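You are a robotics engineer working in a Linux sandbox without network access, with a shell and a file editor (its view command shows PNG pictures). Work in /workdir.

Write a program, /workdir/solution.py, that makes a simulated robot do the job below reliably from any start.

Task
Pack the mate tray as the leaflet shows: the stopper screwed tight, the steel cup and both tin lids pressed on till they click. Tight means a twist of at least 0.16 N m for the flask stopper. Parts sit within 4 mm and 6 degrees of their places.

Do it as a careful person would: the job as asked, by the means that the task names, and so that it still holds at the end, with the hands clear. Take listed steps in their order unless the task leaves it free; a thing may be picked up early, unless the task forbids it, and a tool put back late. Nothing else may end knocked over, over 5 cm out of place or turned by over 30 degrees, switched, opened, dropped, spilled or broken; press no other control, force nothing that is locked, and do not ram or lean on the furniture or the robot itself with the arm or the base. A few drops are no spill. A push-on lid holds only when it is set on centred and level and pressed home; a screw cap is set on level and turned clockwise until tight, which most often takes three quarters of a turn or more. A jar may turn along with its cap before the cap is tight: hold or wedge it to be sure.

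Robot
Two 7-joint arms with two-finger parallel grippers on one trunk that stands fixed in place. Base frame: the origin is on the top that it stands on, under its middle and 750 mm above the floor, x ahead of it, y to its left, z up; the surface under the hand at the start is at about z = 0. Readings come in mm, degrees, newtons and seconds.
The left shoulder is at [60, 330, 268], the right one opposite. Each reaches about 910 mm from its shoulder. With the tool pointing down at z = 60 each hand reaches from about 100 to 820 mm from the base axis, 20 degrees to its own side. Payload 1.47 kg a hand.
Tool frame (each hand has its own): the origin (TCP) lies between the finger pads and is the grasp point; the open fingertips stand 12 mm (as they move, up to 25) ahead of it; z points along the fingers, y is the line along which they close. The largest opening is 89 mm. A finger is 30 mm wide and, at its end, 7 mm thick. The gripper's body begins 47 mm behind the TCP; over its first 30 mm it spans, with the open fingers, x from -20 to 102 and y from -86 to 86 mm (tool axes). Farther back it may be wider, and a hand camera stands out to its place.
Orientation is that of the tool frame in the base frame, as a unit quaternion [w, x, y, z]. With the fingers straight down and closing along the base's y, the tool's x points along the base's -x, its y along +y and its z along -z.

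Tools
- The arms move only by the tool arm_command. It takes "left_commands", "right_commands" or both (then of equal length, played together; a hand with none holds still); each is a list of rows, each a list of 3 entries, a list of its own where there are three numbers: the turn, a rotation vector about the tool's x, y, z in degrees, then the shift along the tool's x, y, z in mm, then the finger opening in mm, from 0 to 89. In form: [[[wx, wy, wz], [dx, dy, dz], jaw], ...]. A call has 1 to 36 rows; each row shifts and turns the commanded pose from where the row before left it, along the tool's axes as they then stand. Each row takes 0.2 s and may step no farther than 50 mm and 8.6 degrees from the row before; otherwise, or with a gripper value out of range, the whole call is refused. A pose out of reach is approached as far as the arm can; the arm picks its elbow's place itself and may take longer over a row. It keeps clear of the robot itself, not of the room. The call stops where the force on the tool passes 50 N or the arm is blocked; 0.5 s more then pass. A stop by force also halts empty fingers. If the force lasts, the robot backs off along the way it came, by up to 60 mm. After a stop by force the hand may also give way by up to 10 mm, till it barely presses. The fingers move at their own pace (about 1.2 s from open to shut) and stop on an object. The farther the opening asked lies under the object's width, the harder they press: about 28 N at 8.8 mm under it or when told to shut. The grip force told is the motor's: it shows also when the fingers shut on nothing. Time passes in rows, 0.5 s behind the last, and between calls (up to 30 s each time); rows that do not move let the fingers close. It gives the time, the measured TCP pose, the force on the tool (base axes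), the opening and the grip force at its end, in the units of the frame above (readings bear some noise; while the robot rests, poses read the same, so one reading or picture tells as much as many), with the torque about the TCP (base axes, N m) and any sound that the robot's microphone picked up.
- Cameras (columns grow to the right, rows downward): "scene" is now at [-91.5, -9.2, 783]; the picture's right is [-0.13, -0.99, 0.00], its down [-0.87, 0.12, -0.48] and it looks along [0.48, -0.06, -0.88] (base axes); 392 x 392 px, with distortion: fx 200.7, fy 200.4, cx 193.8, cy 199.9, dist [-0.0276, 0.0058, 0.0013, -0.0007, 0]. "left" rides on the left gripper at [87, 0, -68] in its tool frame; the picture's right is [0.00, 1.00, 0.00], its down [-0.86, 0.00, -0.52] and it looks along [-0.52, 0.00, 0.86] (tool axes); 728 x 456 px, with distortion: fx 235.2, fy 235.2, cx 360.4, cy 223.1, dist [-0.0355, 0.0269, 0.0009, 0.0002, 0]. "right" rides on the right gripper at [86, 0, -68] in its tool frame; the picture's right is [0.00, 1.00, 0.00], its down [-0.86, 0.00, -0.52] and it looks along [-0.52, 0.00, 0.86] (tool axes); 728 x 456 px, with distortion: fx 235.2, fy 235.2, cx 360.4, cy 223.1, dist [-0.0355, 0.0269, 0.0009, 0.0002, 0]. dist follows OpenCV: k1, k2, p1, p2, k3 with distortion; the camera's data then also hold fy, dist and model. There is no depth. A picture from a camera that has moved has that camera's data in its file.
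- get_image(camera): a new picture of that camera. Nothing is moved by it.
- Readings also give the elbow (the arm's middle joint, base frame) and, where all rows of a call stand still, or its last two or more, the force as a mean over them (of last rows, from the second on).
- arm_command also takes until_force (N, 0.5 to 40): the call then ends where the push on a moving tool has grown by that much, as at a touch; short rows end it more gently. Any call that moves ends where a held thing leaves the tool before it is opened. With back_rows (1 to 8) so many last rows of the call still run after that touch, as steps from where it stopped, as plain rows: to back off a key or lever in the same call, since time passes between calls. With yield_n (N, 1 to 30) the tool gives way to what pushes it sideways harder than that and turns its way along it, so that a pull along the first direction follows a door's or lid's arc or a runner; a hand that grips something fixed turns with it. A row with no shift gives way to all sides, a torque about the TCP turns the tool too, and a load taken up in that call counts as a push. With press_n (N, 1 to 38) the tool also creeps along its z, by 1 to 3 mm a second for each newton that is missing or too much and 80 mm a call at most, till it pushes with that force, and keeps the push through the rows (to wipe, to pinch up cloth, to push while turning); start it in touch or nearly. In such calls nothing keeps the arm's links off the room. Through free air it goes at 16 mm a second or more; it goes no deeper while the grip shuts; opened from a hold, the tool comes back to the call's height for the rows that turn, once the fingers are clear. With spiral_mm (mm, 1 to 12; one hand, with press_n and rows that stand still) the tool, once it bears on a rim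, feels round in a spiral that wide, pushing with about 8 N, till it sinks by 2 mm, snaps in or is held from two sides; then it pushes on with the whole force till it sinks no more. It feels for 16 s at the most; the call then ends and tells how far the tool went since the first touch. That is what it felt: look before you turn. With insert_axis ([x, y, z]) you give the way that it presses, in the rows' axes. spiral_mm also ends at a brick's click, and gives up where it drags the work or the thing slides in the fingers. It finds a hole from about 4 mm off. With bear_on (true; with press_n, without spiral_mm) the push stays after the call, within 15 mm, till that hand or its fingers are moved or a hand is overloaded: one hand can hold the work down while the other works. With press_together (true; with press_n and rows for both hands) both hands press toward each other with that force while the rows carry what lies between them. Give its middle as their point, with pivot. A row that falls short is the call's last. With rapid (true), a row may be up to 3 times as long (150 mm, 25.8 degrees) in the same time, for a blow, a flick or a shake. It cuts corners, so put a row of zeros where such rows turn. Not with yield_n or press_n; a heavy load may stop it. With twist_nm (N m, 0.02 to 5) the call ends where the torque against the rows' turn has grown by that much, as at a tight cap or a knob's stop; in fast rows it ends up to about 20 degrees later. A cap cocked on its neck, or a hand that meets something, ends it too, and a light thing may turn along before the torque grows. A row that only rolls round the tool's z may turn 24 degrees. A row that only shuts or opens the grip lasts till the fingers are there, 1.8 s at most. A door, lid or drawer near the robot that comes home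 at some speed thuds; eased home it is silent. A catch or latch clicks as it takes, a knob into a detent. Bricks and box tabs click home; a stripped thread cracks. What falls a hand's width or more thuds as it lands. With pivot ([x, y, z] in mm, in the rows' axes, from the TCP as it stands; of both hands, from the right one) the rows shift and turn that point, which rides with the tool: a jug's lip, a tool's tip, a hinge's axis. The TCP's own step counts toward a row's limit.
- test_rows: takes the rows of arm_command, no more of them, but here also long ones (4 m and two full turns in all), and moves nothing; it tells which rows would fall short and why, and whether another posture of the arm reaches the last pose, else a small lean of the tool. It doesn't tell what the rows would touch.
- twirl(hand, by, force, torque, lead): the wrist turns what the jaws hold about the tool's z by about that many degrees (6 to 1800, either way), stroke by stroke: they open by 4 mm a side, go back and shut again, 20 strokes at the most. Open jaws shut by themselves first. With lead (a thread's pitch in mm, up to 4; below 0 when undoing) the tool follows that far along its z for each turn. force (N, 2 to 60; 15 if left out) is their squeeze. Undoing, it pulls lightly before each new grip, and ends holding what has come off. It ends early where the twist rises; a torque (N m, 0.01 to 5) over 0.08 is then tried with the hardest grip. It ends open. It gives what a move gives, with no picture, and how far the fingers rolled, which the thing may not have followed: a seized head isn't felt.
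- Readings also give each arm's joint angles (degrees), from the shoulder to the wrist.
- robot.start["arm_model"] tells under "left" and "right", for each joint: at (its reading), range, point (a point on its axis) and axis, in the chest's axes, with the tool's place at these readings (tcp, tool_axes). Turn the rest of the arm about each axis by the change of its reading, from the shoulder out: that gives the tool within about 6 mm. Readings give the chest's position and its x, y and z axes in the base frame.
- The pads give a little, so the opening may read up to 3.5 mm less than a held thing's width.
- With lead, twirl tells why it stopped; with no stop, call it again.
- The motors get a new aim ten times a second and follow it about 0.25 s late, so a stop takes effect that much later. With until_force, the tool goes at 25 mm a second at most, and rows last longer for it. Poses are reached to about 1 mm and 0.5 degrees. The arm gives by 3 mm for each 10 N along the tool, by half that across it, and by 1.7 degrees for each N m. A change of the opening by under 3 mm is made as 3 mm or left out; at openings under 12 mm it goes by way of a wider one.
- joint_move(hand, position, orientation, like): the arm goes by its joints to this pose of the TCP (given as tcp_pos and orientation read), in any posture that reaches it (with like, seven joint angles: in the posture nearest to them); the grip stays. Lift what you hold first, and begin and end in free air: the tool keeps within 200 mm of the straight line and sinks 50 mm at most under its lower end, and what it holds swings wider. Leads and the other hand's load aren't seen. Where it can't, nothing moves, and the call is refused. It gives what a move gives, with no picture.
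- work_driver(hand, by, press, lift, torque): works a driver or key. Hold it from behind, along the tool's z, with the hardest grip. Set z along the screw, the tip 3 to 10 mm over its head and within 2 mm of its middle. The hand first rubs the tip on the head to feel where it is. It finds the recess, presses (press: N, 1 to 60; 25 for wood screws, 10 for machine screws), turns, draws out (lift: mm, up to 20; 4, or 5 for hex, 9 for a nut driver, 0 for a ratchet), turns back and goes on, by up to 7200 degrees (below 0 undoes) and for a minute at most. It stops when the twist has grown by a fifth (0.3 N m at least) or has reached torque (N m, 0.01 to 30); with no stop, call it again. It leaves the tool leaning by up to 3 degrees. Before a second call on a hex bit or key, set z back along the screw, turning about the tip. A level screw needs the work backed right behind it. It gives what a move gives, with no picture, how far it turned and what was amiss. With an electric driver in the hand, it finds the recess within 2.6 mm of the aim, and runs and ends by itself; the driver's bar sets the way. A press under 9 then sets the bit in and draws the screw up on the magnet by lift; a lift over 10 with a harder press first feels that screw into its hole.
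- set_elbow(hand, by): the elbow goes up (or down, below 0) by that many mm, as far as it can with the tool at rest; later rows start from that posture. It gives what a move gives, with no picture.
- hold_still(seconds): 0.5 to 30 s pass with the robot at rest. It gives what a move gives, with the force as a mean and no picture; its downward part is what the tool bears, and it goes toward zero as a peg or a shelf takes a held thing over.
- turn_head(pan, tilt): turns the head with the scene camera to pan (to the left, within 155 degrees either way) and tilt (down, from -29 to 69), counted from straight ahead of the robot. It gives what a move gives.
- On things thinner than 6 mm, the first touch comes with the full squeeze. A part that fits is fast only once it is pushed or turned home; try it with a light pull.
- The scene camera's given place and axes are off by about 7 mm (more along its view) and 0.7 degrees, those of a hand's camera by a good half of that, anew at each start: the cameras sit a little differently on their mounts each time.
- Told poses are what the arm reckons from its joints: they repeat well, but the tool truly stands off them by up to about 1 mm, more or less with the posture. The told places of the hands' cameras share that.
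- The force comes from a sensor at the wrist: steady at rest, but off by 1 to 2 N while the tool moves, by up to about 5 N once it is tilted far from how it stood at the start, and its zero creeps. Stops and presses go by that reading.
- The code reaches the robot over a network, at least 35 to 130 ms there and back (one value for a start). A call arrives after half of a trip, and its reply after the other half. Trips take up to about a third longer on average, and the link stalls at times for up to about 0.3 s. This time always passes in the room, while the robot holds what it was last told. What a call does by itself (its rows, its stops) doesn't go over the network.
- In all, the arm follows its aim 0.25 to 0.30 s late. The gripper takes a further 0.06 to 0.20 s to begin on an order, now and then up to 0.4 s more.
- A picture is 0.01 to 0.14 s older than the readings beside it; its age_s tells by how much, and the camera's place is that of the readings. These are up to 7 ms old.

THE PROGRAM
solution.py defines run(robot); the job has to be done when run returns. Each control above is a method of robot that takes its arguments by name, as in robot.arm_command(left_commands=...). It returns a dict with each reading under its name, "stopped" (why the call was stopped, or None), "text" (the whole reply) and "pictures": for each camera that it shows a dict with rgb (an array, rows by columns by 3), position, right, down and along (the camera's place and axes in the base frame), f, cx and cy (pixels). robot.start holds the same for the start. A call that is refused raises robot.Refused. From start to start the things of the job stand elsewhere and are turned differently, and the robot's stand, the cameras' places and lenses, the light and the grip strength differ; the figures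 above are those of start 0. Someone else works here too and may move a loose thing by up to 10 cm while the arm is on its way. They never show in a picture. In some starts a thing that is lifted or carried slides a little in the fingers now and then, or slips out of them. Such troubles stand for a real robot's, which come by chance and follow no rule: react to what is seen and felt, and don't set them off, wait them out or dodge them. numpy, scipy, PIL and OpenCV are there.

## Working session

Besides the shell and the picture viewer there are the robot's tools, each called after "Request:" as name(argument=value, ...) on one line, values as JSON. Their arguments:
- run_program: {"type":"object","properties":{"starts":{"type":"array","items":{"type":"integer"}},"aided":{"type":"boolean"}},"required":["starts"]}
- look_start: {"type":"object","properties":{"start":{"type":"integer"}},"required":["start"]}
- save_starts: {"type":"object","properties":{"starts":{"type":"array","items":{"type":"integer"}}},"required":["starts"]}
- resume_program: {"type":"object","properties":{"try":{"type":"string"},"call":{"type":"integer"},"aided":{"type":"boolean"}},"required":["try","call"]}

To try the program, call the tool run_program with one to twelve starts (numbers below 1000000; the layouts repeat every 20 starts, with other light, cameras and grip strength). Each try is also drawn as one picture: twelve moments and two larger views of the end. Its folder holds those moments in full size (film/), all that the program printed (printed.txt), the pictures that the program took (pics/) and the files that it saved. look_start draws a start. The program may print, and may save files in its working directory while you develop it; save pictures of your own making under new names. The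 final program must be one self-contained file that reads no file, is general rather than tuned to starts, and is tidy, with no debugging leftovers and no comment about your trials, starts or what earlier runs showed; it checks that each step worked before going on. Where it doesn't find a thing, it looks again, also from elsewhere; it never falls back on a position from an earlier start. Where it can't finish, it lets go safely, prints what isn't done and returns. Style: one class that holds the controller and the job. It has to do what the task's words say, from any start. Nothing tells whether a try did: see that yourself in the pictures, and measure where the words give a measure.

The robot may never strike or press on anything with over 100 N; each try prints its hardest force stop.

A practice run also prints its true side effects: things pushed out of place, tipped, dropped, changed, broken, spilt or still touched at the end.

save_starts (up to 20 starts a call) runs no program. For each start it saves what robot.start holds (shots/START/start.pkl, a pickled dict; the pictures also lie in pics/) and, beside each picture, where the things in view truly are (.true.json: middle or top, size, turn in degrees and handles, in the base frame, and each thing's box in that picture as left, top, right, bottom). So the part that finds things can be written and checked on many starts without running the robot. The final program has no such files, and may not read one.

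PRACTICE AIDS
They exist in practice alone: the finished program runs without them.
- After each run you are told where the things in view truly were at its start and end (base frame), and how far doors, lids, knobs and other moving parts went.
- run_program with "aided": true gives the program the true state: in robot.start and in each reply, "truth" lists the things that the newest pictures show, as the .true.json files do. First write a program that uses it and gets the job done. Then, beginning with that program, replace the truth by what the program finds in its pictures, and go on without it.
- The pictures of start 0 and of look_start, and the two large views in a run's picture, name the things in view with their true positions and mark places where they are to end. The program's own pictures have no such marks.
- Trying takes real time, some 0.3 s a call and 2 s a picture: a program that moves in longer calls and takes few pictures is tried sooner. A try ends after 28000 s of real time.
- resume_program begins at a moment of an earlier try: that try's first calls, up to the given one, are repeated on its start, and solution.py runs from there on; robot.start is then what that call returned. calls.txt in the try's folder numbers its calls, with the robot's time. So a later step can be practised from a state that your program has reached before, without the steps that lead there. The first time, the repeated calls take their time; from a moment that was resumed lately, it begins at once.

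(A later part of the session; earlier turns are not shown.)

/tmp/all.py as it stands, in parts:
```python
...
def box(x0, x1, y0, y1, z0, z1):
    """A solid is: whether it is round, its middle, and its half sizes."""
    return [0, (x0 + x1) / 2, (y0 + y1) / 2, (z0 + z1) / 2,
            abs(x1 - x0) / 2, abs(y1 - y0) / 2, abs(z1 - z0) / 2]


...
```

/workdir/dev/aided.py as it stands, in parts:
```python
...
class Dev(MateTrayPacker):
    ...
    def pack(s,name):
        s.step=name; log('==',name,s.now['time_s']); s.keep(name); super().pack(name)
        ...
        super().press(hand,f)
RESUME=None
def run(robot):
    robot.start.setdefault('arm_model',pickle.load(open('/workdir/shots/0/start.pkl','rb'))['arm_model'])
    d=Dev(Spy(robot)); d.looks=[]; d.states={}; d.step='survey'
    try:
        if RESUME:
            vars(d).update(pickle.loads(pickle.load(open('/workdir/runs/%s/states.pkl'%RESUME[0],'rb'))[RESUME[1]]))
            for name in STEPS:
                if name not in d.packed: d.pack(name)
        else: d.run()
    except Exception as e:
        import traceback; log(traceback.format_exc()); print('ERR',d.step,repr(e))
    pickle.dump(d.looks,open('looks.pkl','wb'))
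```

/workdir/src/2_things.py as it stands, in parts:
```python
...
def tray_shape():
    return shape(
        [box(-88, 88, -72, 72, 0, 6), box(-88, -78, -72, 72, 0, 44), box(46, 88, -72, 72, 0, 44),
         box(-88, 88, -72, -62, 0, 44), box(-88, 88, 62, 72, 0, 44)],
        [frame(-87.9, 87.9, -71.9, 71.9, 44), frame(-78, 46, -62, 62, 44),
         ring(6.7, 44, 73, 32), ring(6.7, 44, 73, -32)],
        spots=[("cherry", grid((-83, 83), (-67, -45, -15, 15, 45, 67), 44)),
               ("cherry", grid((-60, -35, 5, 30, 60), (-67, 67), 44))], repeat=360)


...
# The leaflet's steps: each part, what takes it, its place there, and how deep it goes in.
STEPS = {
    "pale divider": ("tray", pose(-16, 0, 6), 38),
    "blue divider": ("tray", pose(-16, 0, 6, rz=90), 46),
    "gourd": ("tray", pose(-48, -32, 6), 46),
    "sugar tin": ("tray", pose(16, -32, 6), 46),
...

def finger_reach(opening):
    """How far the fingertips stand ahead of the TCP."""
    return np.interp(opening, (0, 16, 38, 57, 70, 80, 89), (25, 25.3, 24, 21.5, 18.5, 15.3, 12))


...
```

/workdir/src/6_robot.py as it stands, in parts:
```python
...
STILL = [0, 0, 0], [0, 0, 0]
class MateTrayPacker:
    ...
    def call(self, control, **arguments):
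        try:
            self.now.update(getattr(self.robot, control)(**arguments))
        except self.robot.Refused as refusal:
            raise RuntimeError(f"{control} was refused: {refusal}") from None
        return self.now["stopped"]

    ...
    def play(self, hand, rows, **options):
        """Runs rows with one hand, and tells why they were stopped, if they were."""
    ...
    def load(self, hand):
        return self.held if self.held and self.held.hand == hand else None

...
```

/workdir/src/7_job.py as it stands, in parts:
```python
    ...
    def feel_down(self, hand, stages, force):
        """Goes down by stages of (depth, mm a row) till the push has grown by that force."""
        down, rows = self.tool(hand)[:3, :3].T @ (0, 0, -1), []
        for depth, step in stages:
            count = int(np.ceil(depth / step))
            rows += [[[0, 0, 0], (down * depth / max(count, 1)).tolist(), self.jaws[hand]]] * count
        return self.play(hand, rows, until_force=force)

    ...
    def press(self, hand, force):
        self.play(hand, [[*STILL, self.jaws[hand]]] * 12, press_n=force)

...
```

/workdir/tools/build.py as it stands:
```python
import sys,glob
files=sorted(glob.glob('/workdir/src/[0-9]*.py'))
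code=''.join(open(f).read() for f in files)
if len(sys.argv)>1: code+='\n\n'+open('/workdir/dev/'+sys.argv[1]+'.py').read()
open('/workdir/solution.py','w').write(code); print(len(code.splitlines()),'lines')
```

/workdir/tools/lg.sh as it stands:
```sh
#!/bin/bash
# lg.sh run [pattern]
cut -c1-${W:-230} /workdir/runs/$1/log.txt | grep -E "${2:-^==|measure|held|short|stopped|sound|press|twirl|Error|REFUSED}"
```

```bash
cd /workdir; tools/lg.sh $(ls runs | grep start | tail -1)
```

```text
== gourd 153.7
  measure gourd look 0 moved [-1.8, 1.5, 0.6, -0.0, 0.0, -0.0] seen 134 share 0.51 vs truth [ 0.1 -2.2  0.6]
  held gourd moved [-0.4, 0.4, -1.1, 0.3, 1.5, -0.0] seen 96 share 0.62
  measure tray look 1 moved [-0.1, 1.0, 0.4, -0.1, -0.2, -0.0] seen 267 share 0.82 vs truth [0.1 0.1 0.4]
   #18 188.8 arm_c r 22 {'until_force': 4} [190.7, -10.7, 91.7] F [-0.9, -0.6, -0.6] Tz 0.06 o 47.5 stopped in row 18 (right hand): touch  
   #19 205.9 arm_c r 4 {'press_n': 10, 'spiral_mm': 3, 'insert_axis': [0.2861630029759672, -0.002950959061695058, 0.958176407332383]} [189.3, -10.7, 90.5] F [-0.4, -4.5, 10.0] Tz 0.09 o 47.1  {'the right tool went since the first 
  short by [-0.2, -0.8, -2.0, -0.2, -0.2, -0.4]
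  measure gourd look 2 moved [1.1, -0.2, 0.5, -0.2, 0.1, -0.0] seen 130 share 0.70 vs truth [0.  0.9 0.8]
== sugar tin 210.0
  measure sugar tin look 3 moved [-0.9, 0.2, -0.0, 0.2, 0.1, 0.0] seen 228 share 0.77 vs truth [ 1. -1. -0.]
  held sugar tin moved [0.6, 0.3, -2.0, 0.2, 0.0, 0.0] seen 192 share 0.74
  measure tray look 4 moved [0.2, 1.3, 0.7, -0.1, -0.1, -0.4] seen 240 share 0.98 vs truth [ 0.4 -0.2  0.7]
   #39 237.7 arm_c r 22 {'until_force': 4} [188.9, -74.9, 88.4] F [0.0, 0.4, -2.0] Tz 0.02 o 56.2 stopped in row 19 (right hand): touch  
   #40 254.8 arm_c r 4 {'press_n': 10, 'spiral_mm': 3, 'insert_axis': [0.002318440503695702, -0.003824726698072634, 0.9999899980996388]} [188.3, -77.5, 87.6] F [1.7, -3.3, 9.4] Tz 0.02 o 56.2  {'the right tool went since the first
  short by [-1.6, -0.4, -3.0, -0.1, 0.2, -2.2]
  measure sugar tin look 5 moved [-0.3, -0.2, 0.4, -0.1, 0.1, 0.0] seen 184 share 0.77 vs truth [0.2 0.9 2. ]
== yerba tin 258.8
  measure yerba tin look 6 moved [-2.9, -0.5, -1.1, -0.3, 0.2, -0.0] seen 229 share 0.63 vs truth [-1.4 -2.4 -1.1]
  held yerba tin moved [-0.8, 1.0, -0.3, -0.8, 1.6, 0.0] seen 197 share 0.55
  measure tray look 7 moved [2.9, -0.3, 0.6, 0.1, 0.1, -0.0] seen 210 share 0.85 vs truth [ 0.8 -2.1  0.6]
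   #60 292.9 arm_c r 22 {'until_force': 4} [252.8, -82.4, 88.8] F [-0.2, -0.2, 0.8] Tz 0.01 o 56.2 stopped in row 20 (right hand): touch  
  short by [0.1, -0.7, -2.4, -0.1, -0.2, 0.1]
  measure yerba tin look 8 moved [0.9, -0.0, 1.5, 0.1, -0.2, 0.0] seen 208 share 0.73 vs truth [ 1.2 -1.7  2.6]
== sugar lid 296.8
  measure sugar lid look 9 moved [-0.1, 1.2, 0.3, 0.0, -0.1, -0.0] seen 112 share 0.88 vs truth [1.7 0.1 0.3]
  held sugar lid moved [0.5, -0.2, -0.6, 0.1, 0.0, -0.0] seen 78 share 0.85
  measure sugar tin look 10 moved [-0.2, 2.4, 0.7, -0.0, 0.1, -0.0] seen 91 share 0.78 vs truth [0.7 0.2 2.7]
   #83 330.6 arm_c l 15 {'until_force': 4} [189.1, -78.0, 126.9] F [0.2, 0.8, 0.6] Tz 0.0 o 16.0 stopped in row 14 (left hand): touch  
  short by [0.3, -0.3, 0.7, -0.1, -0.1, -0.1]
   #84 333.6 arm_c l 12 {'press_n': 38} [191.0, -79.4, 124.0] F [-2.6, 17.6, 37.9] Tz -0.08 o 15.6  {'heard': 'snap'} 
    raise RuntimeError(f"the {hand} hand fell short: {stopped}")
RuntimeError: the left hand fell short: None
```

```bash
cd /workdir; W=420 tools/lg.sh 013_start0 "#(19|40|83|84|85|86) "; tail -n +1 runs/013_start0/log.txt | grep -A22 "== sugar lid" | cut -c1-150 | grep "#"
```

```text
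   #19 205.9 arm_c r 4 {'press_n': 10, 'spiral_mm': 3, 'insert_axis': [0.2861630029759672, -0.002950959061695058, 0.958176407332383]} [189.3, -10.7, 90.5] F [-0.4, -4.5, 10.0] Tz 0.09 o 47.1  {'the right tool went since the first touch': [-1.5, -0.1, -1.3]} 
   #40 254.8 arm_c r 4 {'press_n': 10, 'spiral_mm': 3, 'insert_axis': [0.002318440503695702, -0.003824726698072634, 0.9999899980996388]} [188.3, -77.5, 87.6] F [1.7, -3.3, 9.4] Tz 0.02 o 56.2  {'the right tool went since the first touch': [-0.9, -2.9, -0.3]} 
   #83 330.6 arm_c l 15 {'until_force': 4} [189.1, -78.0, 126.9] F [0.2, 0.8, 0.6] Tz 0.0 o 16.0 stopped in row 14 (left hand): touch  
   #84 333.6 arm_c l 12 {'press_n': 38} [191.0, -79.4, 124.0] F [-2.6, 17.6, 37.9] Tz -0.08 o 15.6  {'heard': 'snap'} 
   #85 335.6 arm_c l 1  [190.8, -79.0, 124.2] F [-0.4, 0.0, 0.0] Tz 0.01 o 24.3   
   #86 337.0 arm_c l 4  [190.0, -77.3, 164.8] F [-0.4, 0.2, -0.4] Tz 0.0 o 24.3   
   #65 299.8 arm_c r 3  [251.8, -82.8, 225.3] F [0.1, 0.0, 0.1] Tz 0.01 o 65.7   
   #66 302.4 joint r   [364.5, -554.0, 285.7] F [-0.5, -0.2, 0.2] Tz 0.01 o 65.7   [-36, -20, 0, 127, 1, 72, 28]
   #67 305.0 joint r   [-192.2, -689.8, 335.2] F [-0.4, 0.1, 0.0] Tz 0.01 o 65.7   [-120, -8, -5, 108, -1, 80, 1]
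   #68 308.3 joint l   [516.3, 555.6, 288.1] F [0.1, 0.7, 0.2] Tz 0.02 o 88.9   [-22, 6, -4, 100, 0, 74, -54]
   #69 311.1 joint l   [235.4, -211.9, 224.9] F [-0.4, 0.7, -0.3] Tz 0.01 o 88.9   [73, 20, -1, 92, 0, 69, -108]
   #70 312.6 arm_c l 4  [247.8, -250.3, 100.3] F [-0.1, 0.3, 0.2] Tz 0.01 o 39.5   
   #73 314.6 joint l   [247.7, -249.1, 99.5] F [-0.1, 0.0, 0.1] Tz 0.0 o 39.5   [71, 34, 1, 91, -1, 55, -108]
   #74 317.6 arm_c l 12 {'until_force': 5} [249.1, -249.2, 40.2] F [-0.2, 0.1, -0.1] Tz 0.02 o 39.5   
   #75 319.1 arm_c l 1  [248.8, -248.8, 39.5] F [-0.3, 0.2, -0.3] Tz 0.01 o 16.0   
   #76 320.7 arm_c l 5  [248.8, -248.3, 100.2] F [0.3, 0.5, -0.6] Tz 0.01 o 16.0   
   #77 322.3 arm_c l 5  [236.4, -210.1, 239.2] F [-0.1, 0.0, -0.7] Tz 0.01 o 16.0   
   #78 324.0 joint l   [187.7, -79.8, 239.6] F [0.3, 0.2, -0.4] Tz 0.0 o 16.0   [72, -8, 0, 124, 0, 64, -110]
   #79 325.2 arm_c l 3  [187.7, -80.3, 149.3] F [0.0, 0.5, -0.6] Tz 0.01 o 16.0   
   #82 327.2 joint l   [189.8, -77.5, 142.3] F [0.1, 0.2, -0.7] Tz 0.01 o 16.0   [71, -1, 1, 133, 0, 48, -110]
   #83 330.6 arm_c l 15 {'until_force': 4} [189.1, -78.0, 126.9] F [0.2, 0.8, 0.6] Tz 0.0 o 16.0 stopped in row 14 (left hand): touch  
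   #84 333.6 arm_c l 12 {'press_n': 38} [191.0, -79.4, 124.0] F [-2.6, 17.6, 37.9] Tz -0.08 o 15.6  {'heard': 'snap'} 
```

```bash
cd /workdir; head -2 runs/013_start0/calls.txt; wc -l runs/013_start0/calls.txt; tail -2 runs/013_start0/calls.txt; grep KEEP runs/013_start0/log.txt | tail -3
python - <<'E'
import re
p='src/2_things.py'; s=open(p).read()
a=s.index('STEPS = {'); b=s.index('def finger_reach')
t=s[a:b].replace(', 6), 38',', 8), 36').replace(', 6), 46',', 8), 46').replace('0, 6, rz','0, 8, rz')
s=s[:a]+t+s[b:]
s=s.replace("box(-88, 88, -72, 72, 0, 6)","box(-88, 88, -72, 72, 0, 8)")
open(p,'w').write(s)
p='src/7_job.py'; s=open(p).read()
s=s.replace('''        self.play(hand, [[*STILL, self.jaws[hand]]] * 12, press_n=force)''','''        for force in (20, 40):
            self.feel_down(hand, [(force / 2 + 8, 1.5)], force)
            if self.now.get("heard"):
                return''')
open(p,'w').write(s)
p='src/6_robot.py'; s=open(p).read()
s=s.replace("self.now.update(getattr(self.robot, control)(**arguments))","self.now = getattr(self.robot, control)(**arguments)")
open(p,'w').write(s)
p='dev/aided.py'; s=open(p).read()
s=s.replace("RESUME=None","RESUME=None\nSTOP=None").replace("if name not in d.packed: d.pack(name)","if name not in d.packed: d.pack(name)\n                if name==STOP: break")
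open(p,'w').write(s)
E
grep -n "STEPS = " -A14 src/2_things.py
```

```text
1 0.8 s arm_command
2 2.0 s arm_command
181 runs/013_start0/calls.txt
180 335.6 s arm_command
181 337.0 s arm_command
KEEP in yerba tin call 60
KEEP sugar lid call 64
KEEP in sugar lid call 83
129:STEPS = {
130-    "pale divider": ("tray", pose(-16, 0, 8), 36),
131-    "blue divider": ("tray", pose(-16, 0, 8, rz=90), 46),
132-    "gourd": ("tray", pose(-48, -32, 8), 46),
133-    "sugar tin": ("tray", pose(16, -32, 8), 46),
134-    "yerba tin": ("tray", pose(16, 32, 8), 46),
135-    "sugar lid": ("sugar tin", pose(z=78), 10),
136-    "yerba lid": ("yerba tin", pose(z=78), 10),
137-    "flask": ("tray", pose(-48, 32, 8), 46),
138-    "stopper": ("flask", pose(z=140), 12),
139-    "cup": ("flask", pose(z=138), 30),
140-    "brush": ("tray", pose(73, 32, 8), 36),
141-    "straw": ("tray", pose(73, -32, 8), 36),
142-}
143-
```

```bash
cd /workdir; python tools/build.py aided; sed -i "s/^RESUME=None/RESUME=('013_start0','sugar lid')/" solution.py
```

```text
1045 lines
```

Request:
resume_program(try="runs/013_start0", call=159, aided=true)

```text
start 0: the program ran to its end; ended at 644 s after 161 calls; force stops 1, the hardest at 55 N; side effects: none; picture: runs/014_start0/film.png
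truly, at the start (base frame, mm): mate tray middle [220.0, -62.0, 22.0], turned -94.0 degrees; pale divider middle [168.0, 141.0, 29.0], turned -84.0 degrees; blue divider middle [207.0, 145.0, 29.0], turned -84.0 degrees; small gourd middle [236.0, 299.0, 38.0], turned 117.0 degrees; small yerba tin middle [472.0, -152.0, 44.0], turned 26.0 degrees; small sugar tin middle [408.0, -495.0, 44.0], turned -64.0 degrees; small flask middle [417.0, 255.0, 76.0], turned 68.0 degrees; steel straw middle [360.0, -200.0, 86.0], turned -95.0 degrees; straw brush middle [356.0, -253.0, 70.0], turned -95.0 degrees; yerba tin lid middle [467.0, -324.0, 14.0], turned -89.0 degrees; sugar tin lid middle [247.0, -249.0, 14.0], turned -30.0 degrees; flask stopper middle [388.0, 130.0, 14.0], turned 39.0 degrees; steel cup middle [443.0, 5.0, 18.0], turned -22.0 degrees; drilled block middle [358.0, -227.0, 20.0], turned -95.0 degrees; leaflet middle [639.0, -50.0, 133.0], turned -90.0 degrees; divider stand middle [188.0, 143.0, 9.0], turned -84.0 degrees
truly, at the end (base frame, mm): mate tray middle [221.0, -64.0, 22.0], turned -94.0 degrees; pale divider middle [223.0, -47.0, 31.0], turned -94.0 degrees; blue divider middle [223.0, -47.0, 31.0], turned -5.0 degrees; small gourd middle [191.0, -14.0, 46.0], turned -80.0 degrees; small yerba tin middle [253.0, -80.0, 52.0], turned 26.0 degrees; small sugar tin middle [188.0, -78.0, 52.0], turned -32.0 degrees; small flask middle [256.0, -17.0, 84.0], turned 46.0 degrees; steel straw middle [183.0, -134.0, 88.0], turned -95.0 degrees; straw brush middle [248.0, -139.0, 72.0], turned -93.0 degrees; yerba tin lid middle [253.0, -80.0, 100.0], turned -92.0 degrees; sugar tin lid middle [188.0, -78.0, 100.0], turned -33.0 degrees;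 steel cup middle [256.0, -17.0, 163.0], turned -16.0 degrees; drilled block middle [358.0, -227.0, 20.0], turned -96.0 degrees; divider stand middle [188.0, 143.0, 9.0], turned -84.0 degrees
```

```bash
cd /workdir; W=330 tools/lg.sh $(ls runs | grep start | tail -1) "^==|measure|held|short|stopped|heard|press|twirl|Error|REFUSED|KEEP in"
```

```text
== sugar lid 296.8
  measure sugar lid look 0 moved [-0.0, 1.2, 0.3, 0.0, -0.1, -0.0] seen 112 share 0.87 vs truth [1.8 0.1 0.3]
  held sugar lid moved [0.1, -0.2, -1.1, 0.0, -0.0, 0.0] seen 78 share 0.82
  measure sugar tin look 1 moved [0.2, 2.4, 0.8, -0.0, 0.1, -0.0] seen 96 share 0.74 vs truth [ 1.1 -0.   2.8]
   #19 333.4 arm_c l 15 {'until_force': 4} [189.4, -77.9, 127.1] F [0.0, 0.2, 0.2] Tz 0.0 o 16.0 stopped in row 13 (left hand): touch  
  short by [-0.3, -0.0, 0.4, -0.0, -0.3, -0.3]
KEEP in sugar lid call 19
   #20 335.7 arm_c l 12 {'until_force': 20} [189.4, -78.2, 126.7] F [0.4, 0.7, 0.3] Tz 0.01 o 16.0 stopped in row 8 (left hand): touch  
   #21 339.4 arm_c l 19 {'until_force': 40} [189.0, -78.4, 124.2] F [-0.9, 2.6, 2.5] Tz 0.02 o 15.6 stopped in row 16 (left hand): touch {'heard': 'snap'} 
  measure sugar lid look 2 moved [-1.3, 0.1, 1.5, -0.0, -0.2, -0.0] seen 82 share 0.93 vs truth [1.1 0.4 1. ]
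== yerba lid 343.0
  measure yerba lid look 3 moved [-0.7, -3.8, -3.4, 0.1, -0.1, 0.0] seen 112 share 0.62 vs truth [-2.5 -0.5 -3.4]
  held yerba lid moved [2.9, 1.9, -1.1, -0.0, -0.3, 0.0] seen 80 share 0.69
  measure yerba tin look 4 moved [-1.1, -1.0, -2.8, 0.5, 0.0, 0.0] seen 75 share 0.73 vs truth [ 0.7 -3.1 -0.2]
   #44 379.6 arm_c r 15 {'until_force': 4} [252.2, -81.6, 135.4] F [-0.2, 0.0, 0.0] Tz 0.01 o 16.0 stopped in row 6 (right hand): touch  
  short by [-0.2, -0.4, -10.8, -0.0, 0.2, -0.1]
KEEP in yerba lid call 44
   #46 385.4 arm_c r 19 {'until_force': 40} [253.4, -78.3, 123.9] F [-2.4, -1.8, 3.0] Tz 0.02 o 16.0 stopped in row 12 (right hand): the force on the tool passed its limit at 55 N (the readings are from after the stop) {'heard': 'snap', 'stops so far': '1, the hardest at 55 N'} 
  measure yerba lid look 5 moved [-1.2, -3.1, -2.3, 0.1, 0.3, -0.0] seen 53 share 0.74 vs truth [-2.5  0.2 -3.2]
== flask 389.5
  measure flask look 6 moved [-1.9, 0.0, -0.6, -0.2, -0.1, 0.0] seen 205 share 0.77 vs truth [ 0.2 -1.1 -0.6]
  held flask moved [0.3, 1.2, -0.9, 0.3, 0.2, -0.0] seen 183 share 0.78
  measure tray look 7 moved [-1.3, 0.6, -0.4, -0.0, -0.0, -0.0] seen 208 share 0.85 vs truth [ 0.5 -0.8 -0.4]
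   #69 428.5 arm_c l 22 {'until_force': 4} [256.8, -18.2, 140.3] F [0.0, 0.2, -2.6] Tz 0.01 o 57.8 stopped in row 21 (left hand): touch {'stops so far': '1, the hardest at 55 N'} 
  short by [-0.3, 0.8, -1.3, -0.1, -0.0, 0.2]
KEEP in flask call 69
  measure flask look 8 moved [1.3, -0.6, -0.3, -0.3, -0.7, -0.0] seen 163 share 0.96 vs truth [1.6 0.6 0.6]
== stopper 432.1
  measure stopper look 9 moved [-0.3, 0.1, 0.5, -0.2, -0.1, 0.0] seen 90 share 0.78 vs truth [ 0.9 -0.7  0.5]
  held stopper moved [-1.2, 1.1, 0.3, -0.2, 0.1, -0.0] seen 78 share 0.59
  measure flask look 10 moved [-1.2, 0.5, -0.3, -0.3, -0.1, -0.0] seen 158 share 0.85 vs truth [ 0.7 -0.4  0.3]
   #89 457.0 arm_c l 15 {'until_force': 4} [257.8, -18.6, 192.8] F [-0.7, 0.6, 0.4] Tz 0.01 o 38.0 stopped in row 11 (left hand): touch {'stops so far': '1, the hardest at 55 N'} 
  short by [-0.1, 0.0, -6.5, 0.1, 0.1, 0.1]
KEEP in stopper call 89
   #90 499.5 twirl l  {'by': 720, 'force': 20, 'torque': 0.25, 'lead': 3} [257.6, -17.1, 186.3] F [-0.2, 0.0, -0.6] Tz 0.02 o 55.5  {'stops so far': '1, the hardest at 55 N', 'fingers rolled': 720.0, 'strokes': 5} 
  measure stopper look 11 moved [0.6, 0.3, 0.8, -0.1, -0.1, 0.0] seen 60 share 0.85 vs truth [1.6 0.1 0.1]
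== cup 503.0
  measure cup look 12 moved [-0.5, 0.3, 0.4, 0.2, -0.1, 0.0] seen 78 share 0.83 vs truth [0.3 0.  0.4]
  held cup moved [-0.1, 0.8, -0.1, 0.2, 0.4, 0.0] seen 51 share 1.00
  measure flask look 13 moved [1.8, 0.2, -0.0, -0.1, -0.0, -0.0] seen 155 share 0.81 vs truth [ 1.1 -0.6  0.6]
   #109 536.6 arm_c l 19 {'until_force': 4} [258.1, -17.2, 183.0] F [-0.1, 0.4, 0.2] Tz 0.02 o 54.3 stopped in row 19 (left hand): touch {'stops so far': '1, the hardest at 55 N'} 
  short by [0.1, 0.3, -0.3, 0.2, -0.0, -0.2]
KEEP in cup call 109
   #110 539.8 arm_c l 12 {'until_force': 20} [257.9, -18.4, 176.3] F [-0.6, 0.6, 0.7] Tz 0.01 o 54.0 stopped in row 12 (left hand): touch {'heard': 'snap', 'stops so far': '1, the hardest at 55 N'} 
  measure cup look 14 moved [-1.6, 1.2, 5.6, 0.1, -0.0, 0.0] seen 78 share 0.87 vs truth [ 0.8 -0.6  0.7]
== brush 543.5
  measure brush look 15 moved [0.8, -1.9, 1.2, 0.3, -0.0, -0.0] seen 90 share 0.67 vs truth [-1.  -2.3  1.2]
  held brush moved [0.2, 1.0, -1.3, -0.3, -0.1, -0.0] seen 76 share 0.71
  measure tray look 16 moved [1.4, -1.5, 0.3, 0.2, 0.0, -0.0] seen 209 share 0.97 vs truth [-1.1 -2.1  0.3]
   #132 576.0 arm_c r 20 {'until_force': 4} [246.8, -140.6, 154.0] F [-0.7, -0.4, 0.0] Tz 0.01 o 12.9 stopped in row 7 (right hand): touch {'stops so far': '1, the hardest at 55 N'} 
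   #133 595.2 arm_c r 4 {'press_n': 10, 'spiral_mm': 3, 'insert_axis': [-0.0035774063803742295, 0.008194059307002422, 0.9999600289789902]} [246.9, -140.7, 119.8] F [-1.3, -1.5, 8.9] Tz 0.02 o 12.9  {'the right tool went since the first touch': [-0.1, -0.9, -0.3], 'stops so far': '1, the hardest at 55 N'} 
  short by [0.8, -0.3, -0.4, -0.0, 0.1, 0.8]
KEEP in brush call 133
  measure brush look 17 moved [2.6, 1.5, 4.4, 0.1, 0.5, 0.0] seen 89 share 0.75 vs truth [-0.3 -5.1  5.3]
== straw 600.0
  measure straw look 18 moved [-4.4, 0.6, -0.2, 0.4, 0.1, 0.0] seen 103 share 0.63 vs truth [ 1.9  4.  -0.2]
  held straw moved [1.6, -0.3, -1.6, -0.2, 1.2, -0.0] seen 114 share 0.75
  measure tray look 19 moved [-1.6, 1.9, -0.0, -0.0, -0.1, 0.4] seen 131 share 0.92 vs truth [ 0.9  0.3 -0. ]
   #157 640.1 arm_c l 20 {'until_force': 4} [184.7, -132.2, 128.2] F [0.1, 0.5, -0.1] Tz 0.0 o 12.2 stopped in row 19 (left hand): touch {'stops so far': '1, the hardest at 55 N'} 
  short by [0.2, -0.1, -1.6, -0.2, 0.0, -0.1]
KEEP in straw call 157
  measure straw look 20 moved [-2.6, 0.2, -1.4, 0.2, 0.0, -0.0] seen 103 share 0.68 vs truth [0.9 2.3 0.3]
```

```bash
cd /workdir; python - <<'E'
import pickle
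Ls=pickle.load(open('runs/014_start0/looks.pkl','rb'))
for k in (8,10,11,13,14):
    T=Ls[k]['truth']; print(k,[ (T[n]['centre'],T[n]['yaw'],T[n]['tilt'],T[n]['foot_top_z']) for n in ('small flask','flask stopper','steel cup')])
print([ (n,t['foot_top_z'],t['tilt'],set(t)-{'name','centre','size','yaw','tilt','foot_top_z','box'}) for n,t in Ls[-1]['truth'].items()])
E
ls runs/014_start0 runs/014_start0/film
```

```text
8 [([257.0, -19.0, 84.0], 70.0, 0, [8.0, 160.0]), ([388.0, 130.0, 14.0], 39.0, 0, [0.0, 28.0]), ([443.0, 5.0, 18.0], -22.0, 0, [0.0, 35.0])]
10 [([257.0, -19.0, 84.0], 70.0, 0, [8.0, 160.0]), ([258.0, -19.0, 187.0], 40.0, 0, [172.0, 201.0]), ([443.0, 5.0, 18.0], -22.0, 0, [0.0, 35.0])]
11 [([257.0, -17.0, 84.0], 43.0, 0, [8.0, 160.0]), ([257.0, -17.0, 163.0], 41.0, 0, [149.0, 177.0]), ([443.0, 5.0, 18.0], -22.0, 0, [0.0, 35.0])]
13 [([257.0, -17.0, 84.0], 43.0, 0, [8.0, 160.0]), ([257.0, -17.0, 163.0], 41.0, 0, [149.0, 177.0]), ([258.0, -20.0, 206.0], -19.0, 0, [189.0, 224.0])]
14 [([256.0, -17.0, 84.0], 46.0, 0, [8.0, 160.0]), ([256.0, -17.0, 163.0], 43.0, 0, [149.0, 177.0]), ([256.0, -17.0, 163.0], -16.0, 0, [145.0, 180.0])]
[('mate tray', [0.0, 44.0], 0, set()), ('pale divider', [8.0, 54.0], 0, set()), ('blue divider', [8.0, 54.0], 0, set()), ('small gourd', [8.0, 84.0], 0, set()), ('small yerba tin', [8.0, 96.0], 0, set()), ('small sugar tin', [8.0, 96.0], 0, set()), ('small flask', [8.0, 160.0], 0, set()), ('steel straw', [8.0, 167.0], 0, set()), ('straw brush', [8.0, 136.0], 0, set()), ('yerba tin lid', [86.0, 113.0], 0, set()), ('sugar tin lid', [86.0, 113.0], 0, set()), ('flask stopper', [149.0, 177.0], 0, set()), ('steel cup', [145.0, 180.0], 0, set()), ('drilled block', [0.0, 40.0], 0, set()), ('divider stand', [0.0, 17.0], 0, set()), ('leaflet',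 [0.0, 265.0], 0, set()), ('cracker box', [0.0, 105.0], 0, set())]
runs/014_start0:
calls.txt
film
film.png
log.txt
looks.pkl
pics
printed.txt
solution.py
states.pkl

runs/014_start0/film:
00_154s.png
01_174s.png
02_206s.png
03_230s.png
04_269s.png
05_302s.png
06_358s.png
07_400s.png
08_444s.png
09_526s.png
10_595s.png
11_644s.png
```

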